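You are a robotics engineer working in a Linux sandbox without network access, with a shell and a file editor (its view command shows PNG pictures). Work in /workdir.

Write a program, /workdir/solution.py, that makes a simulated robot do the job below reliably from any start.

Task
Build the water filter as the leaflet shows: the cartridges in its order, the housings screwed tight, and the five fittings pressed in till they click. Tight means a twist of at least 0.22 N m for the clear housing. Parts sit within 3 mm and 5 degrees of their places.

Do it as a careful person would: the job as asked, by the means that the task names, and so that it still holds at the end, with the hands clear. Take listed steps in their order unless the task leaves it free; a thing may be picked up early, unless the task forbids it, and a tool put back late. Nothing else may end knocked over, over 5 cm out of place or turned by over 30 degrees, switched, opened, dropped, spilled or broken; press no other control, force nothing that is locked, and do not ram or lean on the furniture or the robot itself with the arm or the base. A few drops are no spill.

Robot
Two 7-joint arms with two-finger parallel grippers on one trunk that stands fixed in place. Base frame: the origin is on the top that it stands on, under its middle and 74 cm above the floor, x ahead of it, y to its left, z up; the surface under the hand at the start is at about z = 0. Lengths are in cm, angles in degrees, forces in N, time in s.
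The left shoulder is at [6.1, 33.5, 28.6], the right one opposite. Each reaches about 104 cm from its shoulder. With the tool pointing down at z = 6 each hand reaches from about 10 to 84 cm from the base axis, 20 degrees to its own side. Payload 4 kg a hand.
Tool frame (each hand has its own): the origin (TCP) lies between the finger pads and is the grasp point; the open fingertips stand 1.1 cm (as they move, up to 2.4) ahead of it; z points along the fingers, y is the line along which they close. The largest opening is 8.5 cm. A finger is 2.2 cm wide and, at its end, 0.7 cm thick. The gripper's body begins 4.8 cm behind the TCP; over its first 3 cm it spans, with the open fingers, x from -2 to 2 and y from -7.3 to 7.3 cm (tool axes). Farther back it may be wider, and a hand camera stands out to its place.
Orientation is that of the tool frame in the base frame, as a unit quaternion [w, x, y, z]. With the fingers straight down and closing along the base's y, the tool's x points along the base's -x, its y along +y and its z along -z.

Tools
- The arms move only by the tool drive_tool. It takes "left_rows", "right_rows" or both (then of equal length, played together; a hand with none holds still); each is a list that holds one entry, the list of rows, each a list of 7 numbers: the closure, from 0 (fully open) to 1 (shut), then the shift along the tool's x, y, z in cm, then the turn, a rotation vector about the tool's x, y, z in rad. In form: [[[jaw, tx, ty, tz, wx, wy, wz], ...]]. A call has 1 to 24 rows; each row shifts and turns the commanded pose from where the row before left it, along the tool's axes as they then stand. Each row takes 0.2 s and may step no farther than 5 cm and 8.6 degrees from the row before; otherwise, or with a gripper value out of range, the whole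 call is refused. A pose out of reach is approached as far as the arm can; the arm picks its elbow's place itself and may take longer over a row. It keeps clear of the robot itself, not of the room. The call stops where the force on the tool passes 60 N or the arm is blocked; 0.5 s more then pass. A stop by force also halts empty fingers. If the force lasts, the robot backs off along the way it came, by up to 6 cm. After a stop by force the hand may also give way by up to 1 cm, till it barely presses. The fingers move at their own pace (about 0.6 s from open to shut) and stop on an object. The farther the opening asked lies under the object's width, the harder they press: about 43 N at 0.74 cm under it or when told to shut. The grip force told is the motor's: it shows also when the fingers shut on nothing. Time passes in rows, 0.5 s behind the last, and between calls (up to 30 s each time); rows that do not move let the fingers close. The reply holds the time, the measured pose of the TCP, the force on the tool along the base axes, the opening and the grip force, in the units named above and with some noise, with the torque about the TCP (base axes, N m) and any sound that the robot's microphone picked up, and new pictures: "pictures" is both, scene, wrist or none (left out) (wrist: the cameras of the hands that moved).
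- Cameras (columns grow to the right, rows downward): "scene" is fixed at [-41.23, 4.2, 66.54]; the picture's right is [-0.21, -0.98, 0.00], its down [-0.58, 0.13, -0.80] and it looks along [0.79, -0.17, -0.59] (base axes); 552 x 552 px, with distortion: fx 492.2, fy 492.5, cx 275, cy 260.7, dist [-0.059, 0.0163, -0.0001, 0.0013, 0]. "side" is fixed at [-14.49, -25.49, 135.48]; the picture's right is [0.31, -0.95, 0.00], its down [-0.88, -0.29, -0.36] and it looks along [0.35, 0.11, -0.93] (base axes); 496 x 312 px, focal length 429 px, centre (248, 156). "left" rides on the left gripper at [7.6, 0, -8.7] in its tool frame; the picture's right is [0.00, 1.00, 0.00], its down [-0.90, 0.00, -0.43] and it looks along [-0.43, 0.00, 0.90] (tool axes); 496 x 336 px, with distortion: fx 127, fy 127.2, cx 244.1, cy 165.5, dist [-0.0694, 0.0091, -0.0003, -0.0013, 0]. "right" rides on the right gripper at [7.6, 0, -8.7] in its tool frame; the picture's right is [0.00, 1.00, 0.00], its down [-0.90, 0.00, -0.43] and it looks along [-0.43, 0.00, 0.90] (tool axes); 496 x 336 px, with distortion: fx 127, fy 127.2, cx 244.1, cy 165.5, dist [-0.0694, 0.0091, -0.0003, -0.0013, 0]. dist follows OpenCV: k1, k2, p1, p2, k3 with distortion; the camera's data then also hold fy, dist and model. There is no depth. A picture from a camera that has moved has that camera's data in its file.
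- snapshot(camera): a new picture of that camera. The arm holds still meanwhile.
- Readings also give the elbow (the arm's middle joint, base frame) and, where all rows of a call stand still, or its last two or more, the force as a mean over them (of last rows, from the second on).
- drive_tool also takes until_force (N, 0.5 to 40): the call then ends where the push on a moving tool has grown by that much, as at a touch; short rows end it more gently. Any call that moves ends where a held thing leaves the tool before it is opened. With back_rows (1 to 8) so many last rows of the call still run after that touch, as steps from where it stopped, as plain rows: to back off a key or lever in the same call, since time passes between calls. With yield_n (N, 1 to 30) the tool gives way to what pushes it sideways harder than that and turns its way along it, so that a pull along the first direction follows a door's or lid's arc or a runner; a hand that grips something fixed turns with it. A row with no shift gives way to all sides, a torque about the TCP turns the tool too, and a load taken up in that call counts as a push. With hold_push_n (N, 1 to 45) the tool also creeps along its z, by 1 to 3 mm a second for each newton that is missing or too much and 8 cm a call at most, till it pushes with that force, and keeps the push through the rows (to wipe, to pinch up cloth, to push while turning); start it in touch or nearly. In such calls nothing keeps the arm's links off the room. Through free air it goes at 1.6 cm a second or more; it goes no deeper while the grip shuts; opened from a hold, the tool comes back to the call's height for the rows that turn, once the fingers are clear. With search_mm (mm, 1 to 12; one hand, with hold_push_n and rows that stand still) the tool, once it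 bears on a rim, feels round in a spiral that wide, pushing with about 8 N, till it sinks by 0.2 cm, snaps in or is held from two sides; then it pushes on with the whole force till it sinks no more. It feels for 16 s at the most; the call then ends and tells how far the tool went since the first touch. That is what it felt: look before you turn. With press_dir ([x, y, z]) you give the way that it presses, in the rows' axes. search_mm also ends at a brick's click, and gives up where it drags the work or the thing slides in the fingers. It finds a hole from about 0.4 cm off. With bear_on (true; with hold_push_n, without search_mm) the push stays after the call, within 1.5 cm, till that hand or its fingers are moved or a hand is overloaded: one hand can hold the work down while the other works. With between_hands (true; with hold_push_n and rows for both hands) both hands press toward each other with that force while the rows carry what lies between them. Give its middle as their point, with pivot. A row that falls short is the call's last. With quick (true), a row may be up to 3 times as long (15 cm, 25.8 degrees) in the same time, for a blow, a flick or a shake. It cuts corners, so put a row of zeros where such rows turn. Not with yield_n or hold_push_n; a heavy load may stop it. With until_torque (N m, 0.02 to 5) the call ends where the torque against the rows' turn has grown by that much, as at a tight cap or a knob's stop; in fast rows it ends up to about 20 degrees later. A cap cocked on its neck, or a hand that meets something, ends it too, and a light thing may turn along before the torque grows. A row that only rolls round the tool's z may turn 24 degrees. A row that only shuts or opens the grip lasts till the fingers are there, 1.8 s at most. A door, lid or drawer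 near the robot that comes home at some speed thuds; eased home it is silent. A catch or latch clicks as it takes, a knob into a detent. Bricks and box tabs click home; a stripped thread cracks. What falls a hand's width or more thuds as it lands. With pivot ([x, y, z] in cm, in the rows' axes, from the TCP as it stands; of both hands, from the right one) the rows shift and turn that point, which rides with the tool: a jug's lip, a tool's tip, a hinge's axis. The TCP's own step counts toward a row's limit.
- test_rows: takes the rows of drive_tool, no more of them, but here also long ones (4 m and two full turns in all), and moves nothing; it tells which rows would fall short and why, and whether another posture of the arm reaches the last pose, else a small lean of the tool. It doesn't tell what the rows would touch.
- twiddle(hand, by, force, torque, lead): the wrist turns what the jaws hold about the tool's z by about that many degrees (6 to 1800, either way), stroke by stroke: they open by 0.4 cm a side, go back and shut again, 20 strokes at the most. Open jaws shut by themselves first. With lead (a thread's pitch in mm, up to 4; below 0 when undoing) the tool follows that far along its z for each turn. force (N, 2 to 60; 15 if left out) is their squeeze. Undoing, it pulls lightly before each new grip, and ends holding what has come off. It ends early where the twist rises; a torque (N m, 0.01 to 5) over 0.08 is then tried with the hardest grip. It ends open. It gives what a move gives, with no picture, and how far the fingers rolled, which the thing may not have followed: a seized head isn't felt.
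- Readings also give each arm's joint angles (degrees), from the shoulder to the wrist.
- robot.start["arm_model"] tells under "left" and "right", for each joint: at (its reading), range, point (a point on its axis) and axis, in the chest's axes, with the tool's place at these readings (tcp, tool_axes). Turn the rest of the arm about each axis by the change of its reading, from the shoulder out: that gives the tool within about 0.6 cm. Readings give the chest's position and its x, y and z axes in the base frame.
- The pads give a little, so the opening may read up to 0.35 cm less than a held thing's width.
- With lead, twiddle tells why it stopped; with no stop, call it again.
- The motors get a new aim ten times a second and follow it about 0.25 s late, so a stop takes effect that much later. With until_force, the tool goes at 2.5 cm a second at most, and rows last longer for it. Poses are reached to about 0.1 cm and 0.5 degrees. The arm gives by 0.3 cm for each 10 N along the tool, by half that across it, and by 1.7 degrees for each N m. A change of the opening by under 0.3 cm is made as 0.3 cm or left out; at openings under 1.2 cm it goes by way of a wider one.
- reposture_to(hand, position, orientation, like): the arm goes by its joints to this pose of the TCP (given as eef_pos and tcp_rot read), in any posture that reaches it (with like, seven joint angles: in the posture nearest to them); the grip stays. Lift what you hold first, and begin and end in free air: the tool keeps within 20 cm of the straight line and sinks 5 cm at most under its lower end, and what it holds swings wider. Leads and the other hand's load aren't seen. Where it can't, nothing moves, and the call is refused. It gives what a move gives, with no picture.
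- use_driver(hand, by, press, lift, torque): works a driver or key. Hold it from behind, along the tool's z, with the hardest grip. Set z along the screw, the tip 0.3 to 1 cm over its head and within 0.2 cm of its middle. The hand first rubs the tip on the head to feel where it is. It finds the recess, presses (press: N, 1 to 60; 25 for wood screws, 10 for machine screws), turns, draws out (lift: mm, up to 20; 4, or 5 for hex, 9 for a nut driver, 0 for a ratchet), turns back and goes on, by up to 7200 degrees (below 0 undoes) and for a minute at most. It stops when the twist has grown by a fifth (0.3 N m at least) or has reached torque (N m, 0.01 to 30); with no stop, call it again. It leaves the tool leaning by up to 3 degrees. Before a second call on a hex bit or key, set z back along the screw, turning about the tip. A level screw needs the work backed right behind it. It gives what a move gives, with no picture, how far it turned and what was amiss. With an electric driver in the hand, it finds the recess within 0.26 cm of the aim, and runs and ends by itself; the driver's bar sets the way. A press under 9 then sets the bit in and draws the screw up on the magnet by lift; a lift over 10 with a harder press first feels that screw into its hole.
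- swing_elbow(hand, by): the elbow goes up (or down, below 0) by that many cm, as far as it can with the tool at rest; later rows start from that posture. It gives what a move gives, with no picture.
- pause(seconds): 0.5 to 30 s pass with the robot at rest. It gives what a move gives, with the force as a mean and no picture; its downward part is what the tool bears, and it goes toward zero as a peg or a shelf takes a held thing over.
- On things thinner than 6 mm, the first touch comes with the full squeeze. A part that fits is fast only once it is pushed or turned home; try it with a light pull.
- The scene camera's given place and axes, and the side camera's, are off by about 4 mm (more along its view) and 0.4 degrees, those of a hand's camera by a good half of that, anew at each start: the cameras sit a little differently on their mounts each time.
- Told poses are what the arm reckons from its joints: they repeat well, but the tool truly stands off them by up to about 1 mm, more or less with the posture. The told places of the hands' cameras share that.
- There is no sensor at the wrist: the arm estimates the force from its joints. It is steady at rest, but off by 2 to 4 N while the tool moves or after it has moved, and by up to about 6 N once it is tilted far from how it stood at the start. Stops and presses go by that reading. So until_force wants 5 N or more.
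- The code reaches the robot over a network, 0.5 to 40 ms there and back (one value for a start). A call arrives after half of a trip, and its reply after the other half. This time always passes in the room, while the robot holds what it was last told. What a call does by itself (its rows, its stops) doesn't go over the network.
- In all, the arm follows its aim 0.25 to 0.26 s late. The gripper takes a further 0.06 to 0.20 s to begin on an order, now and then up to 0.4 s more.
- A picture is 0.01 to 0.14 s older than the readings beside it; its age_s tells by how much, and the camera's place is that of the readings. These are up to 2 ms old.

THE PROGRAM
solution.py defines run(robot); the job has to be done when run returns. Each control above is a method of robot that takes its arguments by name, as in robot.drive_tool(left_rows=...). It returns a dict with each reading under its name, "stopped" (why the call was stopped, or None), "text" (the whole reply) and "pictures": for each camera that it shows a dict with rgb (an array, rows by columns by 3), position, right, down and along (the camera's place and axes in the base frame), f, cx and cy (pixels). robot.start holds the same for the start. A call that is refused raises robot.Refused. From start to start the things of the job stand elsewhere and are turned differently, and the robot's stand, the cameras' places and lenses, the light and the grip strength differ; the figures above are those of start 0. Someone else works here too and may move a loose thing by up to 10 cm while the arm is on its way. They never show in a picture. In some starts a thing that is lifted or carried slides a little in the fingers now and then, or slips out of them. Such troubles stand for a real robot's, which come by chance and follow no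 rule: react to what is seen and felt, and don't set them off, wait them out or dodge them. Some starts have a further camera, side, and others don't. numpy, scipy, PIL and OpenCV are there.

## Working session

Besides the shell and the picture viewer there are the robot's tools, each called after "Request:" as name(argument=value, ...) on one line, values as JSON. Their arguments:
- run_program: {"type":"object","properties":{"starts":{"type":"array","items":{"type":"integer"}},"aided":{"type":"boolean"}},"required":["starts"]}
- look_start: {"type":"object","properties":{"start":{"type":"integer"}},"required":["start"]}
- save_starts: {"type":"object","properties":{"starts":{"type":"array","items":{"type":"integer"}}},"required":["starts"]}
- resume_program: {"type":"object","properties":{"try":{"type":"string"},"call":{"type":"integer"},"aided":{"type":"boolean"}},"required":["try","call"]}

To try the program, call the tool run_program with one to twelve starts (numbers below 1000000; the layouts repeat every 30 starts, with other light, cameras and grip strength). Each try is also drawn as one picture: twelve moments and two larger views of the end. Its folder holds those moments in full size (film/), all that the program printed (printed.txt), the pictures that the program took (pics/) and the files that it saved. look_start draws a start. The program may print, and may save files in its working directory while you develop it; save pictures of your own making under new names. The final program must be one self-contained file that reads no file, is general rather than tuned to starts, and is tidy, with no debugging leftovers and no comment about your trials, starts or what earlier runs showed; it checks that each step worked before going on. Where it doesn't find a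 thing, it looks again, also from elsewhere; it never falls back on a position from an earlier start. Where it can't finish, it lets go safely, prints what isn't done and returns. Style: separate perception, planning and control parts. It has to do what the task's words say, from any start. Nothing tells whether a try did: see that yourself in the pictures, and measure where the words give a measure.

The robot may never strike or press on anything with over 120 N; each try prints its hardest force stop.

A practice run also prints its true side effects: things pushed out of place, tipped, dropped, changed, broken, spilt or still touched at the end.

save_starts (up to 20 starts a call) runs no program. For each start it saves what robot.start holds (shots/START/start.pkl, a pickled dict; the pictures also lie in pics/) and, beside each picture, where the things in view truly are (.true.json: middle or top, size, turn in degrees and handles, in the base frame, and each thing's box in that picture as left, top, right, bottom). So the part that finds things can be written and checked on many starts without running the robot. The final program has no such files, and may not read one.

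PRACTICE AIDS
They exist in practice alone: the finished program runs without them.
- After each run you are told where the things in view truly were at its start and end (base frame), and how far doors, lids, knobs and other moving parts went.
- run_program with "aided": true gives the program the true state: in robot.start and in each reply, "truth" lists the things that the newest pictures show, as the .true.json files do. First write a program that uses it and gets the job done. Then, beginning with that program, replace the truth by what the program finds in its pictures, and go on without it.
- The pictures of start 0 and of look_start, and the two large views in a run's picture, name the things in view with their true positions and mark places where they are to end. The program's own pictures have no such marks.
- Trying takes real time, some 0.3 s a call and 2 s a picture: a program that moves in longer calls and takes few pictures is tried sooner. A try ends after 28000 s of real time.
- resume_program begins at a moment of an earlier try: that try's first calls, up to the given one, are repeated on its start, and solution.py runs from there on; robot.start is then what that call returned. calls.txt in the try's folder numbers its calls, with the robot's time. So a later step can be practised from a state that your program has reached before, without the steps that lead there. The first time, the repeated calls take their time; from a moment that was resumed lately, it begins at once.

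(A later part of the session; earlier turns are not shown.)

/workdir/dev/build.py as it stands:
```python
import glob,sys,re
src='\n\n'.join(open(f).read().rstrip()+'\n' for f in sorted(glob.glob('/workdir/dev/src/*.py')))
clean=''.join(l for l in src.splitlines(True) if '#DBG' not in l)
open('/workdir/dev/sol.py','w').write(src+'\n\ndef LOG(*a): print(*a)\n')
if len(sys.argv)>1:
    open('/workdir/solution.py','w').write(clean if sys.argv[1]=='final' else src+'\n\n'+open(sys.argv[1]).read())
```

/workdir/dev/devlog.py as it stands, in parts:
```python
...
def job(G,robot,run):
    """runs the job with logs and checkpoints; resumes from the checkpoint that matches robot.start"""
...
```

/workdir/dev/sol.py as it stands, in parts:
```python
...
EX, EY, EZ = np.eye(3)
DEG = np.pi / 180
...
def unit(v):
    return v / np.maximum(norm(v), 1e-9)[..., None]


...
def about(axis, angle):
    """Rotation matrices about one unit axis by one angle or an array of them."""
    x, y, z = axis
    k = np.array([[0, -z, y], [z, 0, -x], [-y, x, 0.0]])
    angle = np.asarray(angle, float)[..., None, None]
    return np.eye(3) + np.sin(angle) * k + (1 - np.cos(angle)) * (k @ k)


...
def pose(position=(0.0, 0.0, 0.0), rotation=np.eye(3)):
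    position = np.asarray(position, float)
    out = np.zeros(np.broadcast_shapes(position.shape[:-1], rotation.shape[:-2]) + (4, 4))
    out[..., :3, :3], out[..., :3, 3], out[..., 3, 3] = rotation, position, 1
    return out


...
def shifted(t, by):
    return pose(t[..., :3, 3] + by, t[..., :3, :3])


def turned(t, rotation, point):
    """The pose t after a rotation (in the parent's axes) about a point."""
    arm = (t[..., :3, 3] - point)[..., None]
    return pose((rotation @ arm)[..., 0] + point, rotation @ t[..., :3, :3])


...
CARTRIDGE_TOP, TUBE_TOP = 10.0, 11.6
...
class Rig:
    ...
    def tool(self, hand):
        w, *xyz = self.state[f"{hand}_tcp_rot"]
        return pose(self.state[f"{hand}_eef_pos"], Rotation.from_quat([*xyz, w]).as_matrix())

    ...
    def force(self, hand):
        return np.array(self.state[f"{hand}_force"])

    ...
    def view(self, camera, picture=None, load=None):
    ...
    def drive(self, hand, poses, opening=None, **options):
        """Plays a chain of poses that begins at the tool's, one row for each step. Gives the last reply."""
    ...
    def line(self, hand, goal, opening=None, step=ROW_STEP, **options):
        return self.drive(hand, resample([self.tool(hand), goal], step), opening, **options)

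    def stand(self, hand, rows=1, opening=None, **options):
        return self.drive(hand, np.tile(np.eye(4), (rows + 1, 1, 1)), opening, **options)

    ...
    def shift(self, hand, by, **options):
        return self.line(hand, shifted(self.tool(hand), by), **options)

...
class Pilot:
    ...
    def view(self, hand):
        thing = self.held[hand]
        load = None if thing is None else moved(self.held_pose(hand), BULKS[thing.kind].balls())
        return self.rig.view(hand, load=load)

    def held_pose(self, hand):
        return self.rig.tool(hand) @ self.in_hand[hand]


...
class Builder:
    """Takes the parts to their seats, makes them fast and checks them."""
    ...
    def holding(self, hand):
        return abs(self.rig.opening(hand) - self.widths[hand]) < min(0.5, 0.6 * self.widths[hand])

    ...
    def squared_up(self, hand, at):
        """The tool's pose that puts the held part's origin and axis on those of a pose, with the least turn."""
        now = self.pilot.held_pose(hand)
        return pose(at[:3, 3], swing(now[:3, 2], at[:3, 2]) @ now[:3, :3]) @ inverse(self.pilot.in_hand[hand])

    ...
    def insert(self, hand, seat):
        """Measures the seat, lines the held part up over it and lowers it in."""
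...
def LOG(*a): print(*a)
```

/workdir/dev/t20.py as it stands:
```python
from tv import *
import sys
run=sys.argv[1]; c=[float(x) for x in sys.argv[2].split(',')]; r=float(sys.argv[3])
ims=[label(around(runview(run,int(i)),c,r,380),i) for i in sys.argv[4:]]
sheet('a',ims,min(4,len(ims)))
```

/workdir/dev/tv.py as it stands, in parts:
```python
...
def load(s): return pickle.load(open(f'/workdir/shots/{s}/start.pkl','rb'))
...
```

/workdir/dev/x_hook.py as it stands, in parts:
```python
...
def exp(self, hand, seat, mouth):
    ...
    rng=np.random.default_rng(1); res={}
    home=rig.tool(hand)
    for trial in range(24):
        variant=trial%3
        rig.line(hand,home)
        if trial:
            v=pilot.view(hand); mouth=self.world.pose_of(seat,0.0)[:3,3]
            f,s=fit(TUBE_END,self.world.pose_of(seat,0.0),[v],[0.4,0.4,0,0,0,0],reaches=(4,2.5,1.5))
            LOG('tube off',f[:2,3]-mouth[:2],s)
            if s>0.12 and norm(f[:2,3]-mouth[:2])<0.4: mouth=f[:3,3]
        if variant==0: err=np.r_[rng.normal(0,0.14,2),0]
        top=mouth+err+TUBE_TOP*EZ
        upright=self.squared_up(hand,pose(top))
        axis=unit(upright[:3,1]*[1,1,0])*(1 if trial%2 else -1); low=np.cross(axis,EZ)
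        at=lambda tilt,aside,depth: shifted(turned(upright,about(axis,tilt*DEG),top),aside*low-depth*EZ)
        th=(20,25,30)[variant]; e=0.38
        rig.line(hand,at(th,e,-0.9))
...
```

```bash
cd /workdir/dev; grep -E "TRIAL|swept|half|upright|RESULT|tube off" ../runs/025_start0/log.txt | tr '\n' ' ' | sed -E 's/ +/ /g; s/tube off/\n/g' | cut -c1-260
```

```text
TRIAL 0 v0 err along 0.09 side 0.09 touch True depth 0.10 off 0.37 -0.04 swept [ 2.2 -2. 3.8] 0.06334756004207698 half [ 1.8 -1.9 10.8] 0.034104422098140574 upright [ 2.8 -2.8 22.3] 0.03857253550690132 RESULT 0 False [ 0.24 0.17 -0.11] [ 1.6 -1.6 0.1] 
 [0.04 0.12] 0.24414660448386047 TRIAL 1 v1 err along -0.09 side -0.09 touch True depth 0.11 off 0.33 0.00 upright [ 1.8 -1.8 7. ] 0.0487135213668477 RESULT 1 False [ 0.11 0.12 -0.07] [ 1.9 -2. 1.1] 
 [0.12 0.08] 0.13976602487197345 TRIAL 2 v2 err along 0.09 side 0.09 touch True depth 0.37 off 0.43 -0.04 swept [ 2.2 -1.7 1.6] 0.3536025853146061 half [ 1.6 -1.5 11.2] 0.25937237395495494 upright [ 3.8 -1.6 23.4] 0.2587072783476465 RESULT 2 False [ 0.19 0.15 
 [-0.04 0.06] 0.1942914476839048 TRIAL 3 v0 err along 0.03 side 0.19 touch True depth 0.17 off 0.31 -0.04 swept [ 2.6 -0.1 3.4] 0.1749017996522717 half [ 2.1 -0.1 9.4] 0.07631075925450048 upright [ 3. -0.2 19.9] 0.028610684545595788 RESULT 0 False [ 0.25 0.14 
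 [-0.03 0.07] 0.346911257212798 TRIAL 4 v1 err along -0.03 side -0.19 touch False depth 0.44 off 0.32 -0.01 upright [ 0.8 -0.7 5.9] 0.4485673322752213 RESULT 1 False [-0. 0.04 -0.4 ] [ 1.3 -0.8 2.1] 
 [0.03 0.09] 0.2941827086751677 TRIAL 5 v2 err along 0.03 side 0.19 touch False depth -0.20 off 0.17 -0.13 swept [ 1.4 -2.7 1. ] -0.17763724596904673 half [ 1.7 -1.1 0.5] -0.033975960498793256 upright [ 0.8 -1.4 0. ] 0.3286311860838165 RESULT 2 False [ 0.08 0.
 [0.04 0.05] 0.38534820646564605 TRIAL 6 v0 err along 0.14 side 0.01 touch False depth 0.51 off 0.35 0.00 swept [ 1.9 -1.3 0.4] 0.5168493248964161 half [ 1.4 -1.7 -0.4] 0.7531573538795193 upright [ 1.2 -0.9 -0.2] 0.9786788870559988 RESULT 0 True [-0.01 -0.06 -
 [-0.02 0.01] 0.19519607445375686 TRIAL 7 v1 err along -0.14 side -0.01 touch False depth 0.51 off 0.36 0.08 upright [-0.5 -4.4 8.5] 0.37862935905014616 RESULT 1 False [ 0.1 0.16 -0.44] [ 0.8 -2.9 0. ] 
 [-0.04 -0. ] 0.35935679056302167 TRIAL 8 v2 err along 0.14 side 0.01 touch False depth 0.53 off 0.41 0.02 swept [ 2. -0.3 3. ] 0.5525198701693537 half [ 2.2 -0.3 7.3] 0.5425019027236964 upright [ 3.3 -1.7 20.4] 0.458678889372651 RESULT 2 False [ 0.07 0.01 -0.
 [0.01 0.07] 0.2695489573626504 TRIAL 9 v0 err along 0.04 side -0.10 touch False depth 0.47 off 0.33 -0.08 swept [-0.2 -3.1 6.4] 0.43735273792038853 half [ 1.2 -2.9 14.2] 0.4084418369246716 upright [ 0.7 -3.1 26.2] 0.438709756544835 RESULT 0 False [ 0.14 0.06 
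 [-0.07 0.02] 0.3127046357429212 TRIAL 10 v1 err along -0.04 side 0.10 touch False depth 0.46 off 0.38 -0.02 upright [ 2. -1.4 9.1] 0.5286551710652958 RESULT 1 False [-0.11 -0.1 -0.56] [ 1.9 -1. 1.6] 
 [-0. 0.01] 0.30207252633761233 TRIAL 11 v2 err along 0.04 side -0.10 touch False depth -1.12 off 0.23 -0.18 swept [ 1.4 -1.7 0.4] -1.0071034043900582 half [ 0.9 -3. -0.2] -0.8015718452521643 upright [ 1.1 -1.6 0.4] -0.6613427816052422 RESULT 2 False [ 0.15 0.
 [0.03 0.03] 0.2563184560776414 TRIAL 12 v0 err along 0.06 side 0.02 touch False depth 0.47 off 0.39 -0.02 swept [ 1.6 -2.4 1.2] 0.5237854881964417 half [ 1. -2. 0.7] 0.7437253859176405 upright [ 1.1 -1.6 -0.1] 0.9286939583397711 RESULT 0 True [-0.03 0.02 -1.1
 [-0.02 0.04] 0.4645460939570688 TRIAL 13 v1 err along -0.06 side -0.02 touch False depth 0.48 off 0.32 -0.07 upright [ 0.4 -0.9 7. ] 0.43871457081637644 RESULT 1 False [ 0.03 0.08 -0.51] [ 0.8 -1. 1.4] 
 [-0.06 0. ] 0.30471709250958634 TRIAL 14 v2 err along 0.06 side 0.02 touch False depth 0.56 off 0.40 -0.08 swept [ 0.3 -1.8 1.5] 0.5718686940113447 half [ 0.4 -0.9 6.2] 0.6726637904099029 upright [ 0.5 -1.3 15.1] 0.5186939631268785 RESULT 2 False [ 0.07 0.06 
 [-0.04 0.1 ] 0.34428093232428886 TRIAL 15 v0 err along -0.03 side -0.07 touch False depth 0.52 off 0.40 -0.05 swept [ 0.7 -1.3 6. ] 0.48533215174329314 half [-0.2 -1.4 11.2] 0.4892537273849591 upright [ 0.7 -3.5 23.4] 0.4786812478266551 RESULT 0 False [ 0.06 
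 [-0.05 0.05] 0.32676324039533833 TRIAL 16 v1 err along 0.03 side 0.07 touch False depth 0.50 off 0.36 -0.04 upright [ 2.3 -1.4 5.2] 0.5086929664856772 RESULT 1 False [-0.02 0.03 -0.48] [ 1.8 -1.8 0.9] 
 [0.03 0.01] 0.24934698072016062 TRIAL 17 v2 err along -0.03 side -0.07 touch False depth -0.63 off 0.23 -0.13 swept [ 0.8 -1.1 2.1] -0.5990333059458166 half [ 1.1 -1.4 0.5] -0.34659052447660343 upright [ 1.4 -2.9 0.9] -0.11128541359948763 RESULT 2 False [ 0.0
 [-0.05 0.02] 0.23455646708496253 TRIAL 18 v0 err along -0.10 side 0.02 touch False depth 0.55 off 0.40 0.06 swept [ 1.7 -1.4 1.8] 0.602024243682532 half [ 1.3 -0.7 0.5] 0.7748514594288718 upright [ 1. -0.5 1.3] 1.0687045812825513 RESULT 0 True [-0.07 -0.05 -1
 [0.01 0.07] 0.4472829536454273 TRIAL 19 v1 err along 0.10 side -0.02 touch False depth 0.57 off 0.40 -0.00 upright [-0.2 -2.5 8.6] 0.4586967148843897 RESULT 1 False [ 0.17 0.08 -0.49] [ 0.6 -0.8 0.3] 
 [-0.04 0. ] 0.3105360660885751 TRIAL 20 v2 err along -0.10 side 0.02 touch False depth 0.52 off 0.42 -0.06 swept [2.1 0.7 1.3] 0.6288274238507547 half [ 2.3 -1.2 -0.1] 0.7553744045458153 upright [ 2.2 -1.1 1. ] 0.9186809127326541 RESULT 2 True [ 0.01 -0.03 -1
 [-0.01 0.04] 0.40689175184985305 TRIAL 21 v0 err along 0.03 side -0.10 touch False depth 0.41 off 0.29 -0.03 swept [ 1.4 -1.3 2. ] 0.46266220683489934 half [ 0.1 -2.1 6.8] 0.5033452048034999 upright [-1. -1.7 17.2] 0.4786283041773789 RESULT 0 False [ 0.14 0.0
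 [-0.04 0.04] 0.34343540939908085 TRIAL 22 v1 err along -0.03 side 0.10 touch False depth 0.55 off 0.39 -0.01 upright [ 2. -1.6 6.2] 0.4986040185853362 RESULT 1 False [-0.01 -0.01 -0.47] [ 0.8 -1.5 0.9] 
 [-0.02 0.01] 0.2716291849796973 TRIAL 23 v2 err along 0.03 side -0.10 touch False depth -0.81 off 0.34 -0.13 swept [ 0.4 -1.5 0.2] -0.7821049879910547 half [ 1.2 -1.6 -0.3] -0.5808564315084244 upright [ 0.6 -1.2 -0.2] -0.30128540139686777 RESULT 2 False [ 0.0
```

```bash
cd /workdir/dev; ls ../runs/025_start0/views | tr '\n' ' '; cat tv.py | head -40; python3 t20.py 025_start0 26.4,-7.6,13.5 3.2 4 5 7 8 9 11 17 27
```

```text
000.pkl 001.pkl 002.pkl 003.pkl 004.pkl 005.pkl 006.pkl 007.pkl 008.pkl 009.pkl 010.pkl 011.pkl 012.pkl 013.pkl 014.pkl 015.pkl 016.pkl 017.pkl 018.pkl 019.pkl 020.pkl 021.pkl 022.pkl 023.pkl 024.pkl 025.pkl 026.pkl 027.pkl import pickle,numpy as np,cv2,time,json,glob
import sol
from sol import *
np.set_printoptions(precision=2,suppress=True,linewidth=200)
def load(s): return pickle.load(open(f'/workdir/shots/{s}/start.pkl','rb'))
D0=load(0)
ARMS={h:Arm(D0['arm_model'][h],np.array(D0['chest position'])) for h in HANDS}
BENCH0=np.c_[box_points((0,-50),(56,50),2.),np.zeros(28*50)]
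def toolpose(d,h):
    q=d[h+'_tcp_rot']; return pose(d[h+'_eef_pos'],Rotation.from_quat([*q[1:],q[0]]).as_matrix())
def blockers(d,cam):
    out=[MAST_FOOT,MAST_POLE]
    for h in HANDS:
        q=np.radians(d[h+'_joint angles']); w=min(8.5,d[h+'_gripper_width'])
        hb=hand_balls(w) if h!=cam else np.concatenate([finger_balls(w),PALM])
        out+=[ARMS[h].column,ARMS[h].link_balls(q),moved(toolpose(d,h),hb)]
    return np.concatenate(out)
def startviews(s):
    d=load(s); return {c:View(p,blockers(d,c),BENCH0,c) for c,p in d['pictures'].items()}
def capview(n,cam):
    d=pickle.load(open(f'/workdir/cap/{n}.pkl','rb')); return View(d,blockers(d,cam),BENCH0,cam)
def show(v,k=1,gain=120):
    return np.ascontiguousarray(cv2.resize(np.clip(v.colour*gain,0,255).astype(np.uint8),None,fx=k,fy=k,interpolation=cv2.INTER_CUBIC))
def masked(v,k=1):
    im=show(v,k); m=cv2.resize((v.depth<900).astype(np.uint8),None,fx=3*k,fy=3*k,interpolation=cv2.INTER_NEAREST)[:im.shape[0],:im.shape[1]]>0
    im[m]=im[m]*0.6+np.array([0,90,0]); return im
def draw(im,v,shape,at,k=1,col=(255,255,0),o=(0,0)):
    p=apply(at,shape.edges(apply(inverse(at),v.eye),0.25)[0])
    for q in (v.project(p[v.sees(p)])-o+.5)*k-.5: cv2.circle(im,(int(round(q[0])),int(round(q[1]))),0 if k<4 else 1,col,-1)
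    return im
def crop(v,shape,at,size=400,pad=1.3,extra=()):
    px=v.project(apply(at,shape.hull)); c=(px.max(0)+px.min(0))/2; r=min(np.ptp(px,axis=0).max()/2*pad+3,200); k=size/(2*r); o=c-r
    im=cv2.warpAffine(np.clip(v.colour*120,0,255).astype(np.uint8),np.array([[k,0,(-o[0]+.5)*k-.5],[0,k,(-o[1]+.5)*k-.5]]),(size,size),flags=cv2.INTER_CUBIC)
    for a,col in extra: draw(im,v,shape,a,k,col,o)
    return draw(im,v,shape,at,k,o=o)
def save(n,im): cv2.imwrite(f'/workdir/v/{n}.png',im[:,:,::-1])
def sheet(n,ims,cols):
    H=max(i.shape[0] for i in ims); W=max(i.shape[1] for i in ims)
    ims=[np.pad(i,((0,H-i.shape[0]),(0,W-i.shape[1]),(0,0))) for i in ims]
    ims=ims+[ims[0]*0]*(-len(ims)%cols)
```

View /workdir/v/a.png

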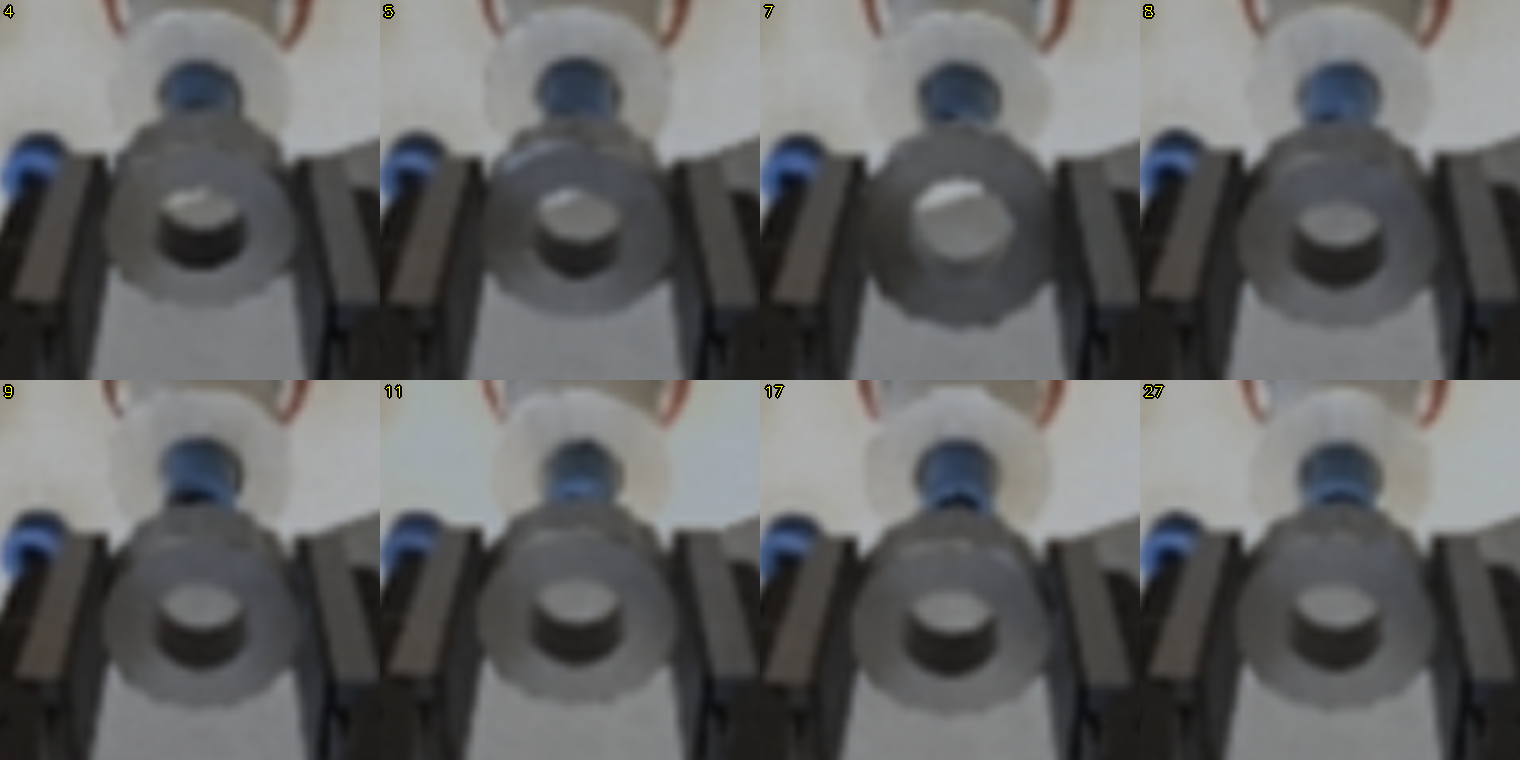

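```bash
cd /workdir/dev; cat > x_hop.py <<'E'
import sys; sys.path.insert(0,'/workdir/dev')
import devlog,pickle
_run=run
def exp(self, hand, seat, mouth):
    rig,pilot,scout=self.rig,self.pilot,self.scout
    foot=lambda: pilot.held_pose(hand)[:3,3]
    rng=np.random.default_rng(1); out=[]
    home=rig.tool(hand); top=mouth+TUBE_TOP*EZ
    rig.line(hand,self.squared_up(hand,pose(top+1.0*EZ)))
    for trial in range(150):
        aim=top+np.r_[rng.normal(0,0.09,2),0]
        twist=(trial>=75)*(-1)**trial*12*DEG
        up=self.squared_up(hand,pose(aim+0.45*EZ))
        rig.drive(hand,np.array([rig.tool(hand),shifted(rig.tool(hand),(up[2,3]-rig.tool(hand)[2,3])*EZ),up]))
        p0=foot()
        goal=self.squared_up(hand,pose(aim-0.3*EZ))
        mid=shifted(goal,0.3*EZ)
        rig.drive(hand,np.array([rig.tool(hand),shifted(goal,0.5*EZ),mid,turned(shifted(goal,0.15*EZ),about(EZ,twist/2),aim),turned(goal,about(EZ,twist),aim)]))
        out.append(np.r_[aim-top,p0-top,foot()-top,rig.force(hand)])
        if trial%25==24:
            rig.shift(hand,2*EZ); rig.line(hand,shifted(home,1.0*EZ)); pilot.view(hand); rig.line(hand,self.squared_up(hand,pose(top+1.0*EZ)))
    pickle.dump((np.array(out),home),open('hops.pkl','wb')); raise SystemExit
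Builder.thread_on=exp
def run(robot):
    try: devlog.job(globals(),robot,_run)
    except SystemExit: pass
E
python3 build.py x_hop.py
```

```text
(no output)
```

Request:
resume_program(try="024_start0", call=363)

```text
start 0: the program ran to its end; ended at 941 s after 341 calls; force stops 0; side effects: filter collar1 is still touched; picture: runs/026_start0/film.png
truly, at the start (base frame, cm): red seal middle [23.8, 14.5, 1.9], turned -37.0 degrees; core tube middle [10.1, 3.0, 5.6], turned -28.0 degrees; white cartridge middle [14.6, 24.6, 3.6], turned 178.0 degrees; grey collar middle [26.6, -25.9, 0.6], turned -165.0 degrees; red seal middle [31.0, 9.1, 1.9], turned -37.0 degrees; core tube middle [12.5, 7.6, 5.6], turned -28.0 degrees; black cartridge middle [3.8, -12.0, 3.6], turned -74.0 degrees; grey collar middle [36.0, -50.5, 0.6], turned 177.0 degrees; red seal middle [38.2, 3.8, 1.9], turned -37.0 degrees; core tube middle [15.0, 12.2, 5.6], turned -28.0 degrees; orange cartridge middle [24.1, 26.3, 3.6], turned 155.0 degrees; grey collar middle [41.9, -46.9, 0.6], turned 145.0 degrees; clear housing middle [55.1, -37.0, 2.9], turned -141.0 degrees; clear housing middle [30.1, -37.5, 2.9], turned -3.0 degrees; clear housing middle [65.2, -41.7, 2.9], turned -169.0 degrees; pressure gauge middle [21.1, -19.4, 1.8], turned -1.0 degrees
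truly, at the end (base frame, cm): red seal middle [32.5, -14.3, 4.1], turned 157.0 degrees; core tube middle [38.9, -20.1, 7.2], turned 34.0 degrees; white cartridge middle [26.5, -7.7, 6.4], turned 157.0 degrees; grey collar middle [26.6, -25.9, 0.6], turned -165.0 degrees; red seal middle [26.6, -7.7, 3.2], turned -54.0 degrees; core tube middle [26.5, -7.7, 7.2], turned -47.0 degrees; black cartridge middle [32.7, -14.1, 6.4], turned 37.0 degrees; grey collar middle [26.4, -7.7, 13.3], turned -98.0 degrees; red seal middle [39.0, -20.2, 3.1], turned -29.0 degrees; core tube middle [32.7, -14.0, 7.2], turned 70.0 degrees; orange cartridge middle [39.0, -20.1, 6.4], turned 86.0 degrees; grey collar middle [41.9, -46.9, 0.6], turned 145.0 degrees; clear housing middle [55.1, -37.0, 2.9], turned -141.0 degrees; clear housing middle [30.1, -37.5, 2.9], turned -3.0 degrees; clear housing middle [65.2, -41.7, 2.9], turned -169.0 degrees; pressure gauge middle [21.1, -19.4, 1.8], turned -1.0 degrees
```

```bash
cd /workdir/dev; cat > t23.py <<'E'
import pickle,numpy as np,cv2,sys
o,home=pickle.load(open(f'/workdir/runs/{sys.argv[1]}/hops.pkl','rb'))
np.set_printoptions(precision=2,suppress=True,linewidth=200)
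print('tool x',home[:3,0],'y',home[:3,1])
ok=o[:,8]<-0.16
print('z',''.join(f'{z:.2f} '.replace('0.','.') for z in o[::3,8])); print('F',o[::6,11])
print(''.join(str(int(k)) for k in ok)); print('pos err',(o[:,6:8]-o[:,:2]).mean(0),(o[:,6:8]-o[:,:2]).std(0))
im=np.full((500,1000,3),255,np.uint8)
for i,(r,k) in enumerate(zip(o,ok)):
    c=np.array([250+500*(i>=75),250]); p=(c+r[6:8]*[700,-700]).astype(int)
    cv2.circle(im,tuple(p.tolist()),5,(0,160,0) if k else (0,0,255),-1 if k else 1)
    cv2.putText(im,str(i),tuple((p+5).tolist()),0,0.3,(0,0,0))
for c in ((250,250),(750,250)):
    for r in (35,70,140): cv2.circle(im,c,r,(200,200,200))
cv2.imwrite('/workdir/v/a.png',im)
E
python3 t23.py 026_start0
```

```text
tool x [0.89 0.45 0.  ] y [ 0.45 -0.89 -0.  ]
z .00 -.01 -.01 -.01 -.02 -.02 -.05 -.04 -.02 -.02 -.04 -.03 -.04 -.04 -.05 -.04 -.05 -.03 -.31 -.06 -.04 -.04 -.08 -.06 -.29 -.31 -.07 -.05 -.05 -.07 -.28 -.06 -.07 -.08 -.08 -.06 -.08 -.09 -.08 -.25 -.08 -.08 -.09 -.25 -.08 -.06 -.09 -.09 -.09 -.11 
F [8.1 7.6 4.8 4.3 5.1 9.3 9.1 6.4 5.4 0.7 5.2 8.  1.3 7.8 6.6 0.7 4.8 6.4 8.7 5.6 5.7 4.8 6.8 5.9 6.5]
000000000000000000000000011000001001000000000000000010100000000000000000100100000000000000100000000000000000000000000100000000000100001000001000000000
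pos err [0.05 0.04] [0.04 0.05]
```

View /workdir/v/a.png

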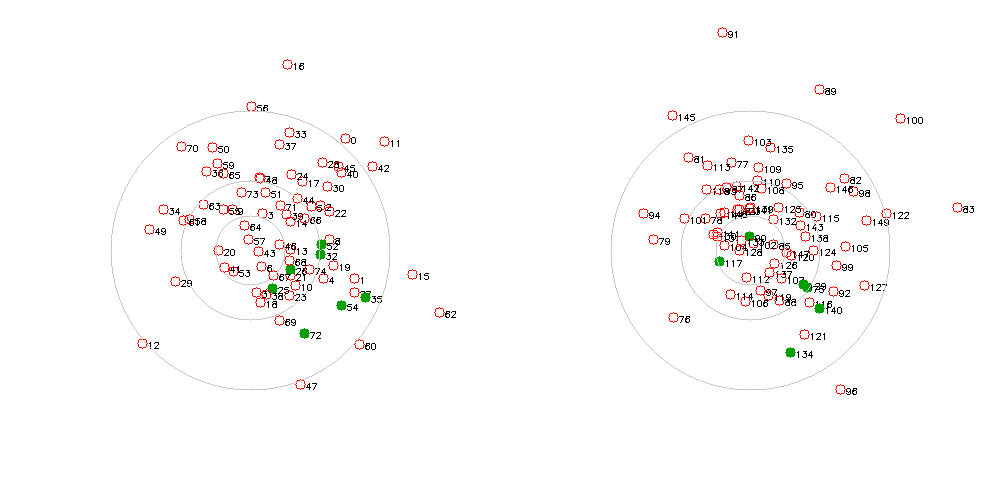

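```bash
cd /workdir/dev; cat > x_hop.py <<'E'
import sys; sys.path.insert(0,'/workdir/dev')
import devlog,pickle
_run=run
def exp(self, hand, seat, mouth):
    rig,pilot,scout=self.rig,self.pilot,self.scout
    foot=lambda: pilot.held_pose(hand)[:3,3]
    rng=np.random.default_rng(2); res={}
    home=rig.tool(hand); top=mouth+TUBE_TOP*EZ
    rig.line(hand,self.squared_up(hand,pose(top+1.0*EZ)))
    def measure():
        rig.line(hand,self.squared_up(hand,pose(top+[0.3,0,0.6]))); rig.shift(hand,-1.5*EZ,step=0.1,until_force=5); z=foot()[2]; rig.shift(hand,0.7*EZ); return z
    for trial in range(72):
        v=trial%3 if trial<54 else 3+trial%2
        if trial%6==0 or trial>=54:
            z=measure(); pilot.in_hand[hand]=shifted(pilot.in_hand[hand],(z-TUBE_TOP)*EZ); LOG('Z',z)
        aim=top+np.r_[rng.normal(0,0.09,2),0]
        if v<3:
            th=(6,10,15)[v]
            upright=self.squared_up(hand,pose(aim))
            axis=unit(upright[:3,1]*[1,1,0])*(1 if trial%2 else -1); low=np.cross(axis,EZ)
            at=lambda tilt,aside,depth: shifted(turned(upright,about(axis,tilt*DEG),aim),aside*low-depth*EZ)
            rig.line(hand,at(th,0.3,-0.7))
            rig.drive(hand,np.array([rig.tool(hand),at(th,0.3,-0.4),at(th,0.3,-0.1),at(th,0.3,0.1),at(th,0.2,0.12),at(th,0.1,0.14),at(th,0,0.16),at(th,-0.1,0.18),at(th,-0.2,0.2),at(th,-0.3,0.22),at(th,-0.4,0.24),at(th*.6,-0.3,0.28),at(th*.3,-0.2,0.32),at(0,-0.1,0.36)]))
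            info=''
        else:
            rig.line(hand,self.squared_up(hand,pose(aim+0.4*EZ)))
            rig.shift(hand,-0.8*EZ,step=0.15,until_force=5)
            t0=rig.state['t']
            r=rig.stand(hand,3,hold_push_n=8,search_mm=(3,6)[v-3]); info=f"{rig.state['t']-t0:.0f}s "+str(r['stopped'])[:80]
        ok=foot()[2]<TUBE_TOP-0.2 and rig.force(hand)[2]<5 or foot()[2]<TUBE_TOP-0.5
        LOG('RESULT',v,int(ok),(aim-top)[:2],foot()-top,rig.force(hand)[2],info); res.setdefault(v,[]).append(int(ok))
        rig.shift(hand,(TUBE_TOP+0.7-foot()[2])*EZ,step=1.0)
        if not self.holding(hand): break
        if trial%12==11:
            rig.shift(hand,2*EZ); rig.line(hand,shifted(home,1.0*EZ)); pilot.view(hand); rig.line(hand,self.squared_up(hand,pose(top+1.0*EZ)))
    import builtins; builtins.print({k:''.join(map(str,x)) for k,x in res.items()}); raise SystemExit
Builder.thread_on=exp
def run(robot):
    try: devlog.job(globals(),robot,_run)
    except SystemExit: pass
E
python3 build.py x_hop.py
```

```text
(no output)
```

Request:
resume_program(try="024_start0", call=363)

```text
start 0: the program ran to its end; ended at 1341 s after 356 calls; force stops 0; side effects: filter collar1 is still touched; picture: runs/027_start0/film.png
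truly, at the start (base frame, cm): red seal middle [23.8, 14.5, 1.9], turned -37.0 degrees; core tube middle [10.1, 3.0, 5.6], turned -28.0 degrees; white cartridge middle [14.6, 24.6, 3.6], turned 178.0 degrees; grey collar middle [26.6, -25.9, 0.6], turned -165.0 degrees; red seal middle [31.0, 9.1, 1.9], turned -37.0 degrees; core tube middle [12.5, 7.6, 5.6], turned -28.0 degrees; black cartridge middle [3.8, -12.0, 3.6], turned -74.0 degrees; grey collar middle [36.0, -50.5, 0.6], turned 177.0 degrees; red seal middle [38.2, 3.8, 1.9], turned -37.0 degrees; core tube middle [15.0, 12.2, 5.6], turned -28.0 degrees; orange cartridge middle [24.1, 26.3, 3.6], turned 155.0 degrees; grey collar middle [41.9, -46.9, 0.6], turned 145.0 degrees; clear housing middle [55.1, -37.0, 2.9], turned -141.0 degrees; clear housing middle [30.1, -37.5, 2.9], turned -3.0 degrees; clear housing middle [65.2, -41.7, 2.9], turned -169.0 degrees; pressure gauge middle [21.1, -19.4, 1.8], turned -1.0 degrees
truly, at the end (base frame, cm): red seal middle [32.5, -14.2, 4.1], turned 158.0 degrees; core tube middle [38.9, -20.1, 7.2], turned 34.0 degrees; white cartridge middle [26.5, -7.7, 6.4], turned -147.0 degrees; grey collar middle [26.6, -25.9, 0.6], turned -165.0 degrees; red seal middle [26.6, -7.7, 3.2], turned -54.0 degrees; core tube middle [26.5, -7.7, 7.2], turned -155.0 degrees; black cartridge middle [32.7, -14.1, 6.4], turned 37.0 degrees; grey collar middle [26.5, -7.6, 13.2], turned -81.0 degrees; red seal middle [39.0, -20.2, 3.1], turned -29.0 degrees; core tube middle [32.7, -14.0, 7.2], turned 70.0 degrees; orange cartridge middle [39.0, -20.1, 6.4], turned 86.0 degrees; grey collar middle [41.9, -46.9, 0.6], turned 145.0 degrees; clear housing middle [55.1, -37.0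, 2.9], turned -141.0 degrees; clear housing middle [30.1, -37.5, 2.9], turned -3.0 degrees; clear housing middle [65.2, -41.7, 2.9], turned -169.0 degrees; pressure gauge middle [21.1, -19.4, 1.8], turned -1.0 degrees
{0: '000000000000000000', 1: '000000000000000000', 2: '000010000000000000', 3: '010010000', 4: '100000110'}
```

```bash
cd /workdir/dev; grep -E "^RESULT|^Z" ../runs/027_start0/log.txt | sed -E 's/ +/ /g; s/RESULT //' | cut -c1-130 | sed -n '1,14p;60,120p'; grep -m3 search_mm ../runs/027_start0/log.txt | cut -c1-420
```

```text
Z 11.610069760704993
0 0 [ 0.02 -0.05] [ 0.04 -0.08 -0.01] 7.4 
1 0 [-0.04 -0.22] [ 0.21 -0.05 -0.01] 9.4 
2 0 [0.16 0.1 ] [0.17 0.23 0. ] 10.4 
0 0 [-0.03 0.07] [0.18 0.16 0. ] 9.5 
1 0 [ 0.03 -0.05] [ 0.03 -0.04 -0.01] 10.0 
2 0 [ 0.09 -0.03] [ 0.3 0.17 -0.01] 10.1 
Z 11.589890680664684
0 0 [-0.03 -0.07] [-0.09 -0.08 -0.01] 7.8 
1 0 [ 0.04 -0.01] [0.23 0.12 0.01] 10.1 
2 0 [ 0.05 -0.05] [ 0.1 -0.05 -0.01] 10.3 
0 0 [ 0.01 -0.08] [ 0.22 0.09 -0.01] 10.8 
1 0 [0.08 0.02] [ 0.1 -0.03 0. ] 11.3 
2 0 [0.03 0.04] [0.14 0.1 0.01] 10.9 
2 0 [-0.14 -0.02] [-0.1 0.05 0. ] 9.9 
0 0 [0.04 0.08] [0.26 0.11 0.01] 10.0 
1 0 [0.06 0.22] [ 0.07 0.29 -0.02] 9.3 
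2 0 [ 0.03 -0.04] [ 0.14 0.08 -0.01] 10.3 
Z 11.610331355240149
3 0 [ 0.17 -0.09] [ 0.1 0.17 -0.01] 9.9 17s None
Z 11.559642262044534
4 1 [ 0.09 -0.09] [ 0.59 -0.18 -1.43] 8.0 18s None
Z 11.600026027857911
3 1 [ 0.03 -0.18] [ 0.05 -0.36 -1.7 ] 9.0 18s None
Z 11.510275276657675
4 0 [ 0.08 -0.01] [0.65 0.39 0.05] 8.9 17s None
Z 11.589998362537312
3 0 [-0.09 0.15] [-0.08 0.13 0.02] 10.0 17s None
Z 11.589784648994675
4 0 [0.07 0. ] [0.67 0.39 0.06] 7.9 17s None
Z 11.609874666683131
3 0 [-0.07 -0. ] [-0.15 0.18 0.01] 8.9 17s None
Z 11.610155637347813
4 0 [-0.01 0.07] [0.61 0.45 0.04] 9.9 17s None
Z 11.559911677584848
3 1 [ 0.07 -0.06] [-0.12 0.1 -1.58] 7.8 18s None
Z 11.61998726911973
4 0 [-0.05 -0.05] [ 0.36 -0.47 -0.03] 7.4 17s None
Z 11.590284404994998
3 0 [-0.12 -0.05] [-0.19 -0.1 -0.02] 8.4 17s None
Z 11.599760052879363
4 0 [-0.01 0.06] [0.62 0.48 0.07] 10.1 17s None
Z 11.60009608176945
3 0 [ 0.12 -0.07] [-0.03 -0.09 0. ] 9.0 17s None
Z 11.590061552016701
4 1 [ 0.05 -0.04] [ 0.23 0.5 -1.52] 6.7 18s None
Z 11.559869310370338
3 0 [ 0.19 -0. ] [ 0.1 -0.06 -0.01] 6.7 17s None
Z 11.609981339170899
4 1 [ 0.05 -0.08] [ 0.11 0.48 -1.46] 8.7 18s None
Z 11.53011670629789
3 0 [-0.07 0.02] [-0.18 -0.05 0.04] 7.9 17s None
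Z 11.630238994047517
4 0 [-0.03 0.03] [ 0.33 -0.39 0. ] 7.0 17s None
  #591 drive r n3 {'hold_push_n': 8, 'search_mm': 3} t917 p[26.52, -7.43, 14.37] F[-0.1, -2.6, 9.9] M0.31 w3.03 q[53, 16, 2, 122, -1, 41, -28] the right tool went since the first touch: [-0.13, 0.18, 0.0] | stops so far: 3, the hardest at 63 N 
  #598 drive r n3 {'hold_push_n': 8, 'search_mm': 6} t941 p[27.05, -7.77, 12.91] F[-3.9, 0.9, 8.0] M-0.12 w3.03 q[50, 19, 1, 123, -1, 39, -25] the right tool went since the first touch: [0.56, -0.14, 0.14] | stops so far: 3, the hardest at 63 N 
  #605 drive r n3 {'hold_push_n': 8, 'search_mm': 3} t967 p[26.47, -7.97, 12.64] F[2.2, 2.1, 9.0] M-0.22 w3.03 q[50, 18, 0, 125, 0, 37, -27] the right tool went since the first touch: [-0.02, -0.24, -0.08] | stops so far: 3, the hardest at 63 N 
```

```bash
cd /workdir/runs; for r in 025 026 027; do echo $r; stat -c '%y %n' ${r}_start0/views/000.pkl ${r}_start0/log.txt ${r}_start0/film.png | cut -c12-19,36-; done; stat -c '%y %n' ../dev/x_hook.py ../dev/x_hop.py ../dev/t23.py
```

```text
025
23:31:27 025_start0/views/000.pkl
23:46:12 025_start0/log.txt
00:00:00 025_start0/film.png
026
23:48:44 026_start0/views/000.pkl
00:07:12 026_start0/log.txt
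00:00:00 026_start0/film.png
027
00:09:14 027_start0/views/000.pkl
01:11:35 027_start0/log.txt
00:00:00 027_start0/film.png
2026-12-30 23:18:24.542741476 +0000 ../dev/x_hook.py
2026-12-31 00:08:48.174869008 +0000 ../dev/x_hop.py
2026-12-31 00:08:15.732025496 +0000 ../dev/t23.py
```

```bash
cd /workdir/runs; for s in 0 4 8; do echo start $s; ls -l --time-style=+%H:%M:%S 024_start$s/ckpt | awk 'NR>1{print $6,$7}' | sed 's/_[-0-9.]*.pkl//' | tr '\n' ' '; echo; done; cd ../dev; cat src/e_motion.py | sed -n '1,99p;118,245p'
```

```text
start 0
22:39:27 00_83.4 22:40:41 01_126.0 22:42:29 02_187.7 22:44:05 03_237.4 22:45:15 04_280.1 22:46:41 05_326.8 22:48:00 06_371.9 22:49:14 07_417.2 22:50:46 08_468.3 22:54:03 09_569.9 22:58:05 10_706.4 22:59:04 11_736.2 23:03:23 12_867.9 
start 4
22:39:39 00_79.5 22:40:53 01_126.2 22:42:04 02_167.8 22:43:33 03_215.6 22:44:41 04_256.4 22:45:34 05_287.2 22:46:28 06_320.4 22:47:47 07_360.0 22:49:14 08_403.9 22:50:46 09_445.1 22:54:25 10_569.6 22:55:23 11_600.1 22:56:29 12_638.0 22:56:30 13_639.0 23:04:21 14_816.9 23:13:07 15_992.4 23:13:08 16_993.4 23:13:09 17_994.4 23:13:10 18_995.4 23:13:11 19_996.4 
start 8
22:39:36 00_75.6 22:39:37 01_76.6 22:39:38 02_77.6 22:39:39 03_78.7 22:39:40 04_79.7 22:39:41 05_80.7 22:39:43 06_81.7 22:39:43 07_82.8 22:39:44 08_83.8 22:39:45 09_84.8 22:39:46 10_85.8 22:39:47 11_86.8 22:39:49 12_87.9 22:39:50 13_88.9 22:39:51 14_89.9 22:39:52 15_91.0 22:41:58 16_176.5 22:44:01 17_254.2 22:46:08 18_327.8 22:48:00 19_391.7 
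# ======================================================================================
# Planning: free room and paths
# ======================================================================================

ROW_STEP, ROW_TURN, ROW_ROLL = 4.7, 8.2 * DEG, 23 * DEG
TRAVEL_MARGIN, TRAVEL_HEIGHT = 1.2, 13.0


class Block:
    """A box to keep clear of."""

    def __init__(self, frame, low, high, margin=0.0):
        self.frame = frame @ pose(np.add(low, high) / 2)
        self.half, self.margin = np.subtract(high, low) / 2, margin
        extent = np.abs(self.frame[:3, :3]) @ self.half + margin
        self.low, self.high = self.frame[:3, 3] - extent, self.frame[:3, 3] + extent

    def distance(self, points):
        out = np.abs((points - self.frame[:3, 3]) @ self.frame[:3, :3]) - self.half
        return norm(np.maximum(out, 0)) + np.minimum(out.max(-1), 0) - self.margin


class Drums:
    """A shape to keep clear of."""

    def __init__(self, shape, at, margin=0.0):
        self.shape, self.back, self.margin = shape, inverse(at), margin
        hull = apply(at, shape.hull)
        self.low, self.high = hull.min(0) - margin, hull.max(0) + margin

    def distance(self, points):
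        shape = self.shape
        line = apply(self.back, points)[:, None] - shape.a
        along = dot(line, shape.axis)
        out = np.sqrt(np.maximum(dot(line, line) - along ** 2, 0)) - shape.radius
        beyond = np.abs(along - shape.length / 2) - shape.length / 2
        inside = np.minimum(np.maximum(out, beyond), 0)
        return (np.hypot(np.maximum(out, 0), np.maximum(beyond, 0)) + inside).min(1) - self.margin


class Balls:
    """A part of the robot to keep clear of."""

    def __init__(self, body, margin=0.0):
        self.centres, self.radii = body[:, :3], body[:, 3] + margin
        self.low = (self.centres - self.radii[:, None]).min(0)
        self.high = (self.centres + self.radii[:, None]).max(0)

    def distance(self, points):
        return (cdist(points, self.centres) - self.radii).min(1)


def gaps(solids, body, reach=3.0, bench=True):
    """The room between each ball and the nearest solid or the bench, up to the reach."""
    flat = body.reshape(-1, 4)
    points, radii = flat[:, :3], flat[:, 3]
    gap = np.minimum(points[:, 2] - radii, reach) if bench else np.full(len(flat), float(reach))
    if len(flat):
        low, high = (np.ascontiguousarray(points.T) + side * (radii + reach) for side in (-1, 1))
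        least, most = low.min(1), high.max(1)
        for solid in solids:
            if (solid.low < most).all() and (solid.high > least).all():
                near = np.flatnonzero((low[1] < solid.high[1]) & (high[1] > solid.low[1]) & (low[2] < solid.high[2]))
                near = near[(low[0, near] < solid.high[0]) & (high[0, near] > solid.low[0])]
                if len(near):
                    gap[near] = np.minimum(gap[near], solid.distance(points[near]) - radii[near])
    return gap.reshape(body.shape[:-1])


def link_gap(arm, solids, q):
    """The room round the arm's links; its column counts from the forearm on, its upper arm for the hand."""
    links, hand = arm.link_balls(q), moved(arm.forward(q), PALM[-9:])
    gap = np.minimum(gaps(solids, links[..., 2:, :]).min(-1), gaps([Balls(arm.column)], links[..., 7:, :]).min(-1))
    line = hand[..., :, None, :] - links[..., None, 1:5, :] * [1, 1, 1, -1]
    return np.minimum(gap, (norm(line[..., :3]) - line[..., 3]).min((-1, -2)))


def strain(arm, q):
    """A cost, in seconds, for postures near the joints' limits."""
    return 0.012 * np.maximum(22 - arm.spare(q) / DEG, 0) ** 2 + 0.6 * np.sum((q[..., ::2] / np.pi) ** 4, -1)


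def reach_cost(arm, solids, tools):
    """How awkward each tool pose is for the arm in its best posture; infinite where it can't be had."""
    cost = np.full(tools.shape[:-2], np.inf)
    span = norm(arm.wrist(tools) - arm.shoulder)
    near = (span > 25.0) & (span < arm.upper + arm.fore - 1.0)
    swivels = np.array([0, -25, 25]) * DEG
    q = arm.solve(tools[near][:, None], swivels + np.zeros((near.sum(), 1)))
    bend = arm.limits[5, 1] - np.abs(q[..., 5])
    room = link_gap(arm, solids, q)
    each = 2 * np.abs(swivels) + 1.2 * (3 - room) + 0.1 * np.maximum(15 - bend / DEG, 0)
    each = np.where((bend > 4 * DEG) & (room > 0.5), each, np.inf).min(-1, initial=np.inf)
    cost[near] = each + 0.6 * np.maximum(29 - span[near], 0) + 0.4 * np.maximum(span[near] - 67, 0)
    for wrists in arm.dead_ends:
        cost[near] += 12 * ramp(cdist(arm.wrist(tools[near]), wrists).min(1), 12, 3)
    return cost


def tool_rotation(yaw, tilt=np.zeros(3)):
    """The tool pointing down, turned about the vertical and then tilted by a level rotation vector."""
    return from_rotvec(tilt) @ about(EZ, yaw) @ DOWN


def yaw_and_tilt(tool):
    tilt = swing(-EZ, tool[..., :3, 2])
    return heading((np.swapaxes(tilt, -1, -2) @ tool[..., :3, :3])[..., 1]) - np.pi / 2, to_rotvec(tilt)


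def routes(arm, start, goals, laps, heights, bulges):
    """Chains of poses that rise, swing round the shoulder and sink; laps adds whole turns of the tool."""
    share = np.r_[0, 0, np.linspace(0, 1, 17), 1, 1]
    risen = np.r_[0, 0.5, np.ones(17), 0.5, 0]

    def blend(a, b):
        return a + np.multiply.outer(b - a, share)

    (yaw0, tilt0), (yaw1, tilt1) = yaw_and_tilt(start), yaw_and_tilt(goals)
    tilt = tilt0 + share[:, None] * (tilt1 - tilt0)[:, None]
    rotation = tool_rotation(blend(yaw0, yaw0 + wrap(yaw1 - yaw0) + 2 * np.pi * laps), tilt)
    wrist0, wrist1 = arm.wrist(start) - arm.shoulder, arm.wrist(goals) - arm.shoulder
    radius = blend(norm(wrist0[:2]), norm(wrist1[:, :2])) + np.outer(bulges, np.sin(np.pi * share))
    tcp = arm.shoulder + radius[..., None] * direction(blend(heading(wrist0), heading(wrist1)))
    tcp = tcp + arm.hand * rotation[..., 2]
    low = blend(start[2, 3], goals[:, 2, 3])
    high = np.maximum(start[2, 3], heights)[:, None] * (1 - share) + np.outer(np.maximum(goals[:, 2, 3], heights), share)
    tcp[..., 2] = low + risen * (high - low)
    return pose(tcp, rotation)


@dataclass
class Path:
    cost: float
    goal: int
    poses: np.ndarray
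    joints: np.ndarray


def find_path(arm, solids, q, start, body, goals, costs, tails=None):
    """The cheapest free path to one of the goals, from which the arm can go on through that goal's tail."""
    own = solids + [Balls(arm.column, 0.5)]
    for bulges, lifts in (((0,), (0, 6, 13, 21)), ((-9, 0, 10), (0, 10, 20, 30))):
        index, laps, bulge, lift = grid(np.arange(len(goals)), (-1, 0, 1), bulges, lifts)
        turn = wrap(yaw_and_tilt(goals)[0] - yaw_and_tilt(start)[0])[index] + 2 * np.pi * laps
        level = np.minimum(start[2, 3], goals[index, 2, 3])
        keep = (np.abs(turn) < 345 * DEG) & ((lift == 0) | (level + lift < 45))
        index, laps, bulge, lift, level = index[keep], laps[keep], bulge[keep], lift[keep], level[keep]
        chains = routes(arm, start, goals[index], laps, level + lift, bulge)
        moves = chains.shape[1]
        cost = costs[index] + 0.2 * rows_needed(chains).sum(1)
        if tails is not None:
            chains = np.concatenate([chains, tails[index]], 1)
        joints = np.zeros(chains.shape[:2] + (7,))
        joints[:, 0], alive = q, np.arange(len(chains))
        for k in range(1, chains.shape[1]):
            joints[alive, k], miss = arm.follow(joints[alive, k - 1], chains[alive, k], 2 if k < moves else 3)
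            alive = alive[(arm.spare(joints[alive, k]) > min(3 * DEG, arm.spare(q) - 0.3 * DEG)) & (miss < 2.5)]
        ends = joints[alive, moves - 1:]
        cost[alive] += (strain(arm, ends).max(1) + 1.5 * arm.swivel(ends[:, 0]) ** 2
                        + 0.4 * np.abs(np.diff(joints[alive, :, :6], axis=1)).max(2).sum(1)
                        + 1.5 * np.maximum(12 * DEG - joints[alive, 1:, 1], 0).mean(1))
        best = None
        for i in alive[np.argsort(cost[alive])][:150]:
            if best is not None and cost[i] > best.cost:
                break
            poses = resample(chains[i, :moves])
            extra = path_risk(arm, solids, own, body, poses, joints[i])
            if np.isfinite(extra) and (best is None or cost[i] + extra < best.cost):
                best = Path(cost[i] + extra, index[i], poses, joints[i, :moves])
        if best is not None:
            return best
    return None


def path_risk(arm, solids, own, body, poses, joints):
    """A cost for passing things closely or travelling low; infinite where the path isn't free."""
    swept = moved(resample(poses, 1.3, 5 * DEG), body)
    room = gaps(own, swept).min(1)
    ends = min(room[0], room[-1])
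    if room.min() < min(TRAVEL_MARGIN, ends - 0.1):
        return np.inf
    links = link_gap(arm, solids, joints)
    if links.min() < min(0.8, links[0] - 0.1):
        return np.inf
    place = swept[:, :, :2].mean(1)
    away = np.minimum(norm(place - place[0]), norm(place - place[-1])) > 7
    low = np.maximum(TRAVEL_HEIGHT - (swept[..., 2] - swept[..., 3]).min(1), 0)
    return 1.0 * (ends - room.min()) + 1.0 * (3 - links.min()) + 0.02 * np.sum(low * away)


def pick_goals(arm, solids, start, body, tools, costs, count=20):
    """The indices of the most promising tool poses that are free and in reach, and what each costs."""
    costs = costs + reach_cost(arm, solids, tools)
    good = np.flatnonzero(np.isfinite(costs))
    room = gaps(solids + [Balls(arm.column, 0.5)], moved(tools[good], body)).min(1, initial=3)
    costs[good] += np.where(room > TRAVEL_MARGIN, 0.5 * (3 - room), np.inf)
    trip = 0.2 * rows_needed(np.stack([np.broadcast_to(start, tools.shape), tools], 1))[:, 0]
    order = np.argsort(costs + 0.6 * trip)[:count]
    order = order[np.isfinite(costs[order])]
    return order, costs[order]


def looking_poses(solids, target, distance, earlier=(), yaw=None):
    """Tool poses whose camera has the target in view, and how poor each view is."""
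    tilts = np.concatenate([np.zeros((1, 3))] + [size * DEG * direction(np.arange(6) * np.pi / 3) for size in (22, 42)])
    yaws, tilt, side, far = grid(np.arange(12) * np.pi / 6, np.arange(len(tilts)), (-0.42, 0, 0.42), (1.0, 1.45))
    rotation = tool_rotation(yaws, tilts[tilt])
    ray = (rotation @ unit(np.stack([np.full_like(side, -0.2), side, np.ones_like(side)], -1))[..., None])[..., 0]
    eye = target - distance * far[:, None] * ray
    cost = 2 * norm(tilts[tilt]) + 5 * (far - 1) + 12 * np.maximum(np.arccos(-ray[:, 2]) - 40 * DEG, 0)
    for other in earlier:
        apart = np.arccos(np.clip(ray @ unit(target - other), -1, 1))
        cost += 10 * np.maximum(42 * DEG - apart, 0)
    if yaw is not None:
        cost += 8 * np.abs(wrap(yaws - yaw))
    sight = target - np.linspace(2.5, distance, 9)[:, None] * ray[:, None]
    room = gaps(solids, np.concatenate([sight, np.zeros(sight.shape[:2] + (1,))], -1), bench=False).min(1)
    return pose(eye - rotation @ CAMERA_AT, rotation), cost + 3 * np.maximum(1.5 - room, 0) + 8 * (room < 0)


def resting_poses(arm):
    """High poses round the arm's shoulder, on its own side, where it can wait."""
    angle, size, yaw = grid(np.array([-25, 0, 25, 50, 80, 110, 135]) * DEG * np.sign(arm.shoulder[1]), np.arange(4),
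                            np.arange(4) * np.pi / 2)
    radius, z = np.array([(34, 17), (40, 24), (48, 22), (46, 36)])[size].T
    tcp = arm.shoulder * [1, 1, 0] + radius[:, None] * direction(angle) + z[:, None] * EZ
    return pose(tcp, tool_rotation(yaw + angle))
```

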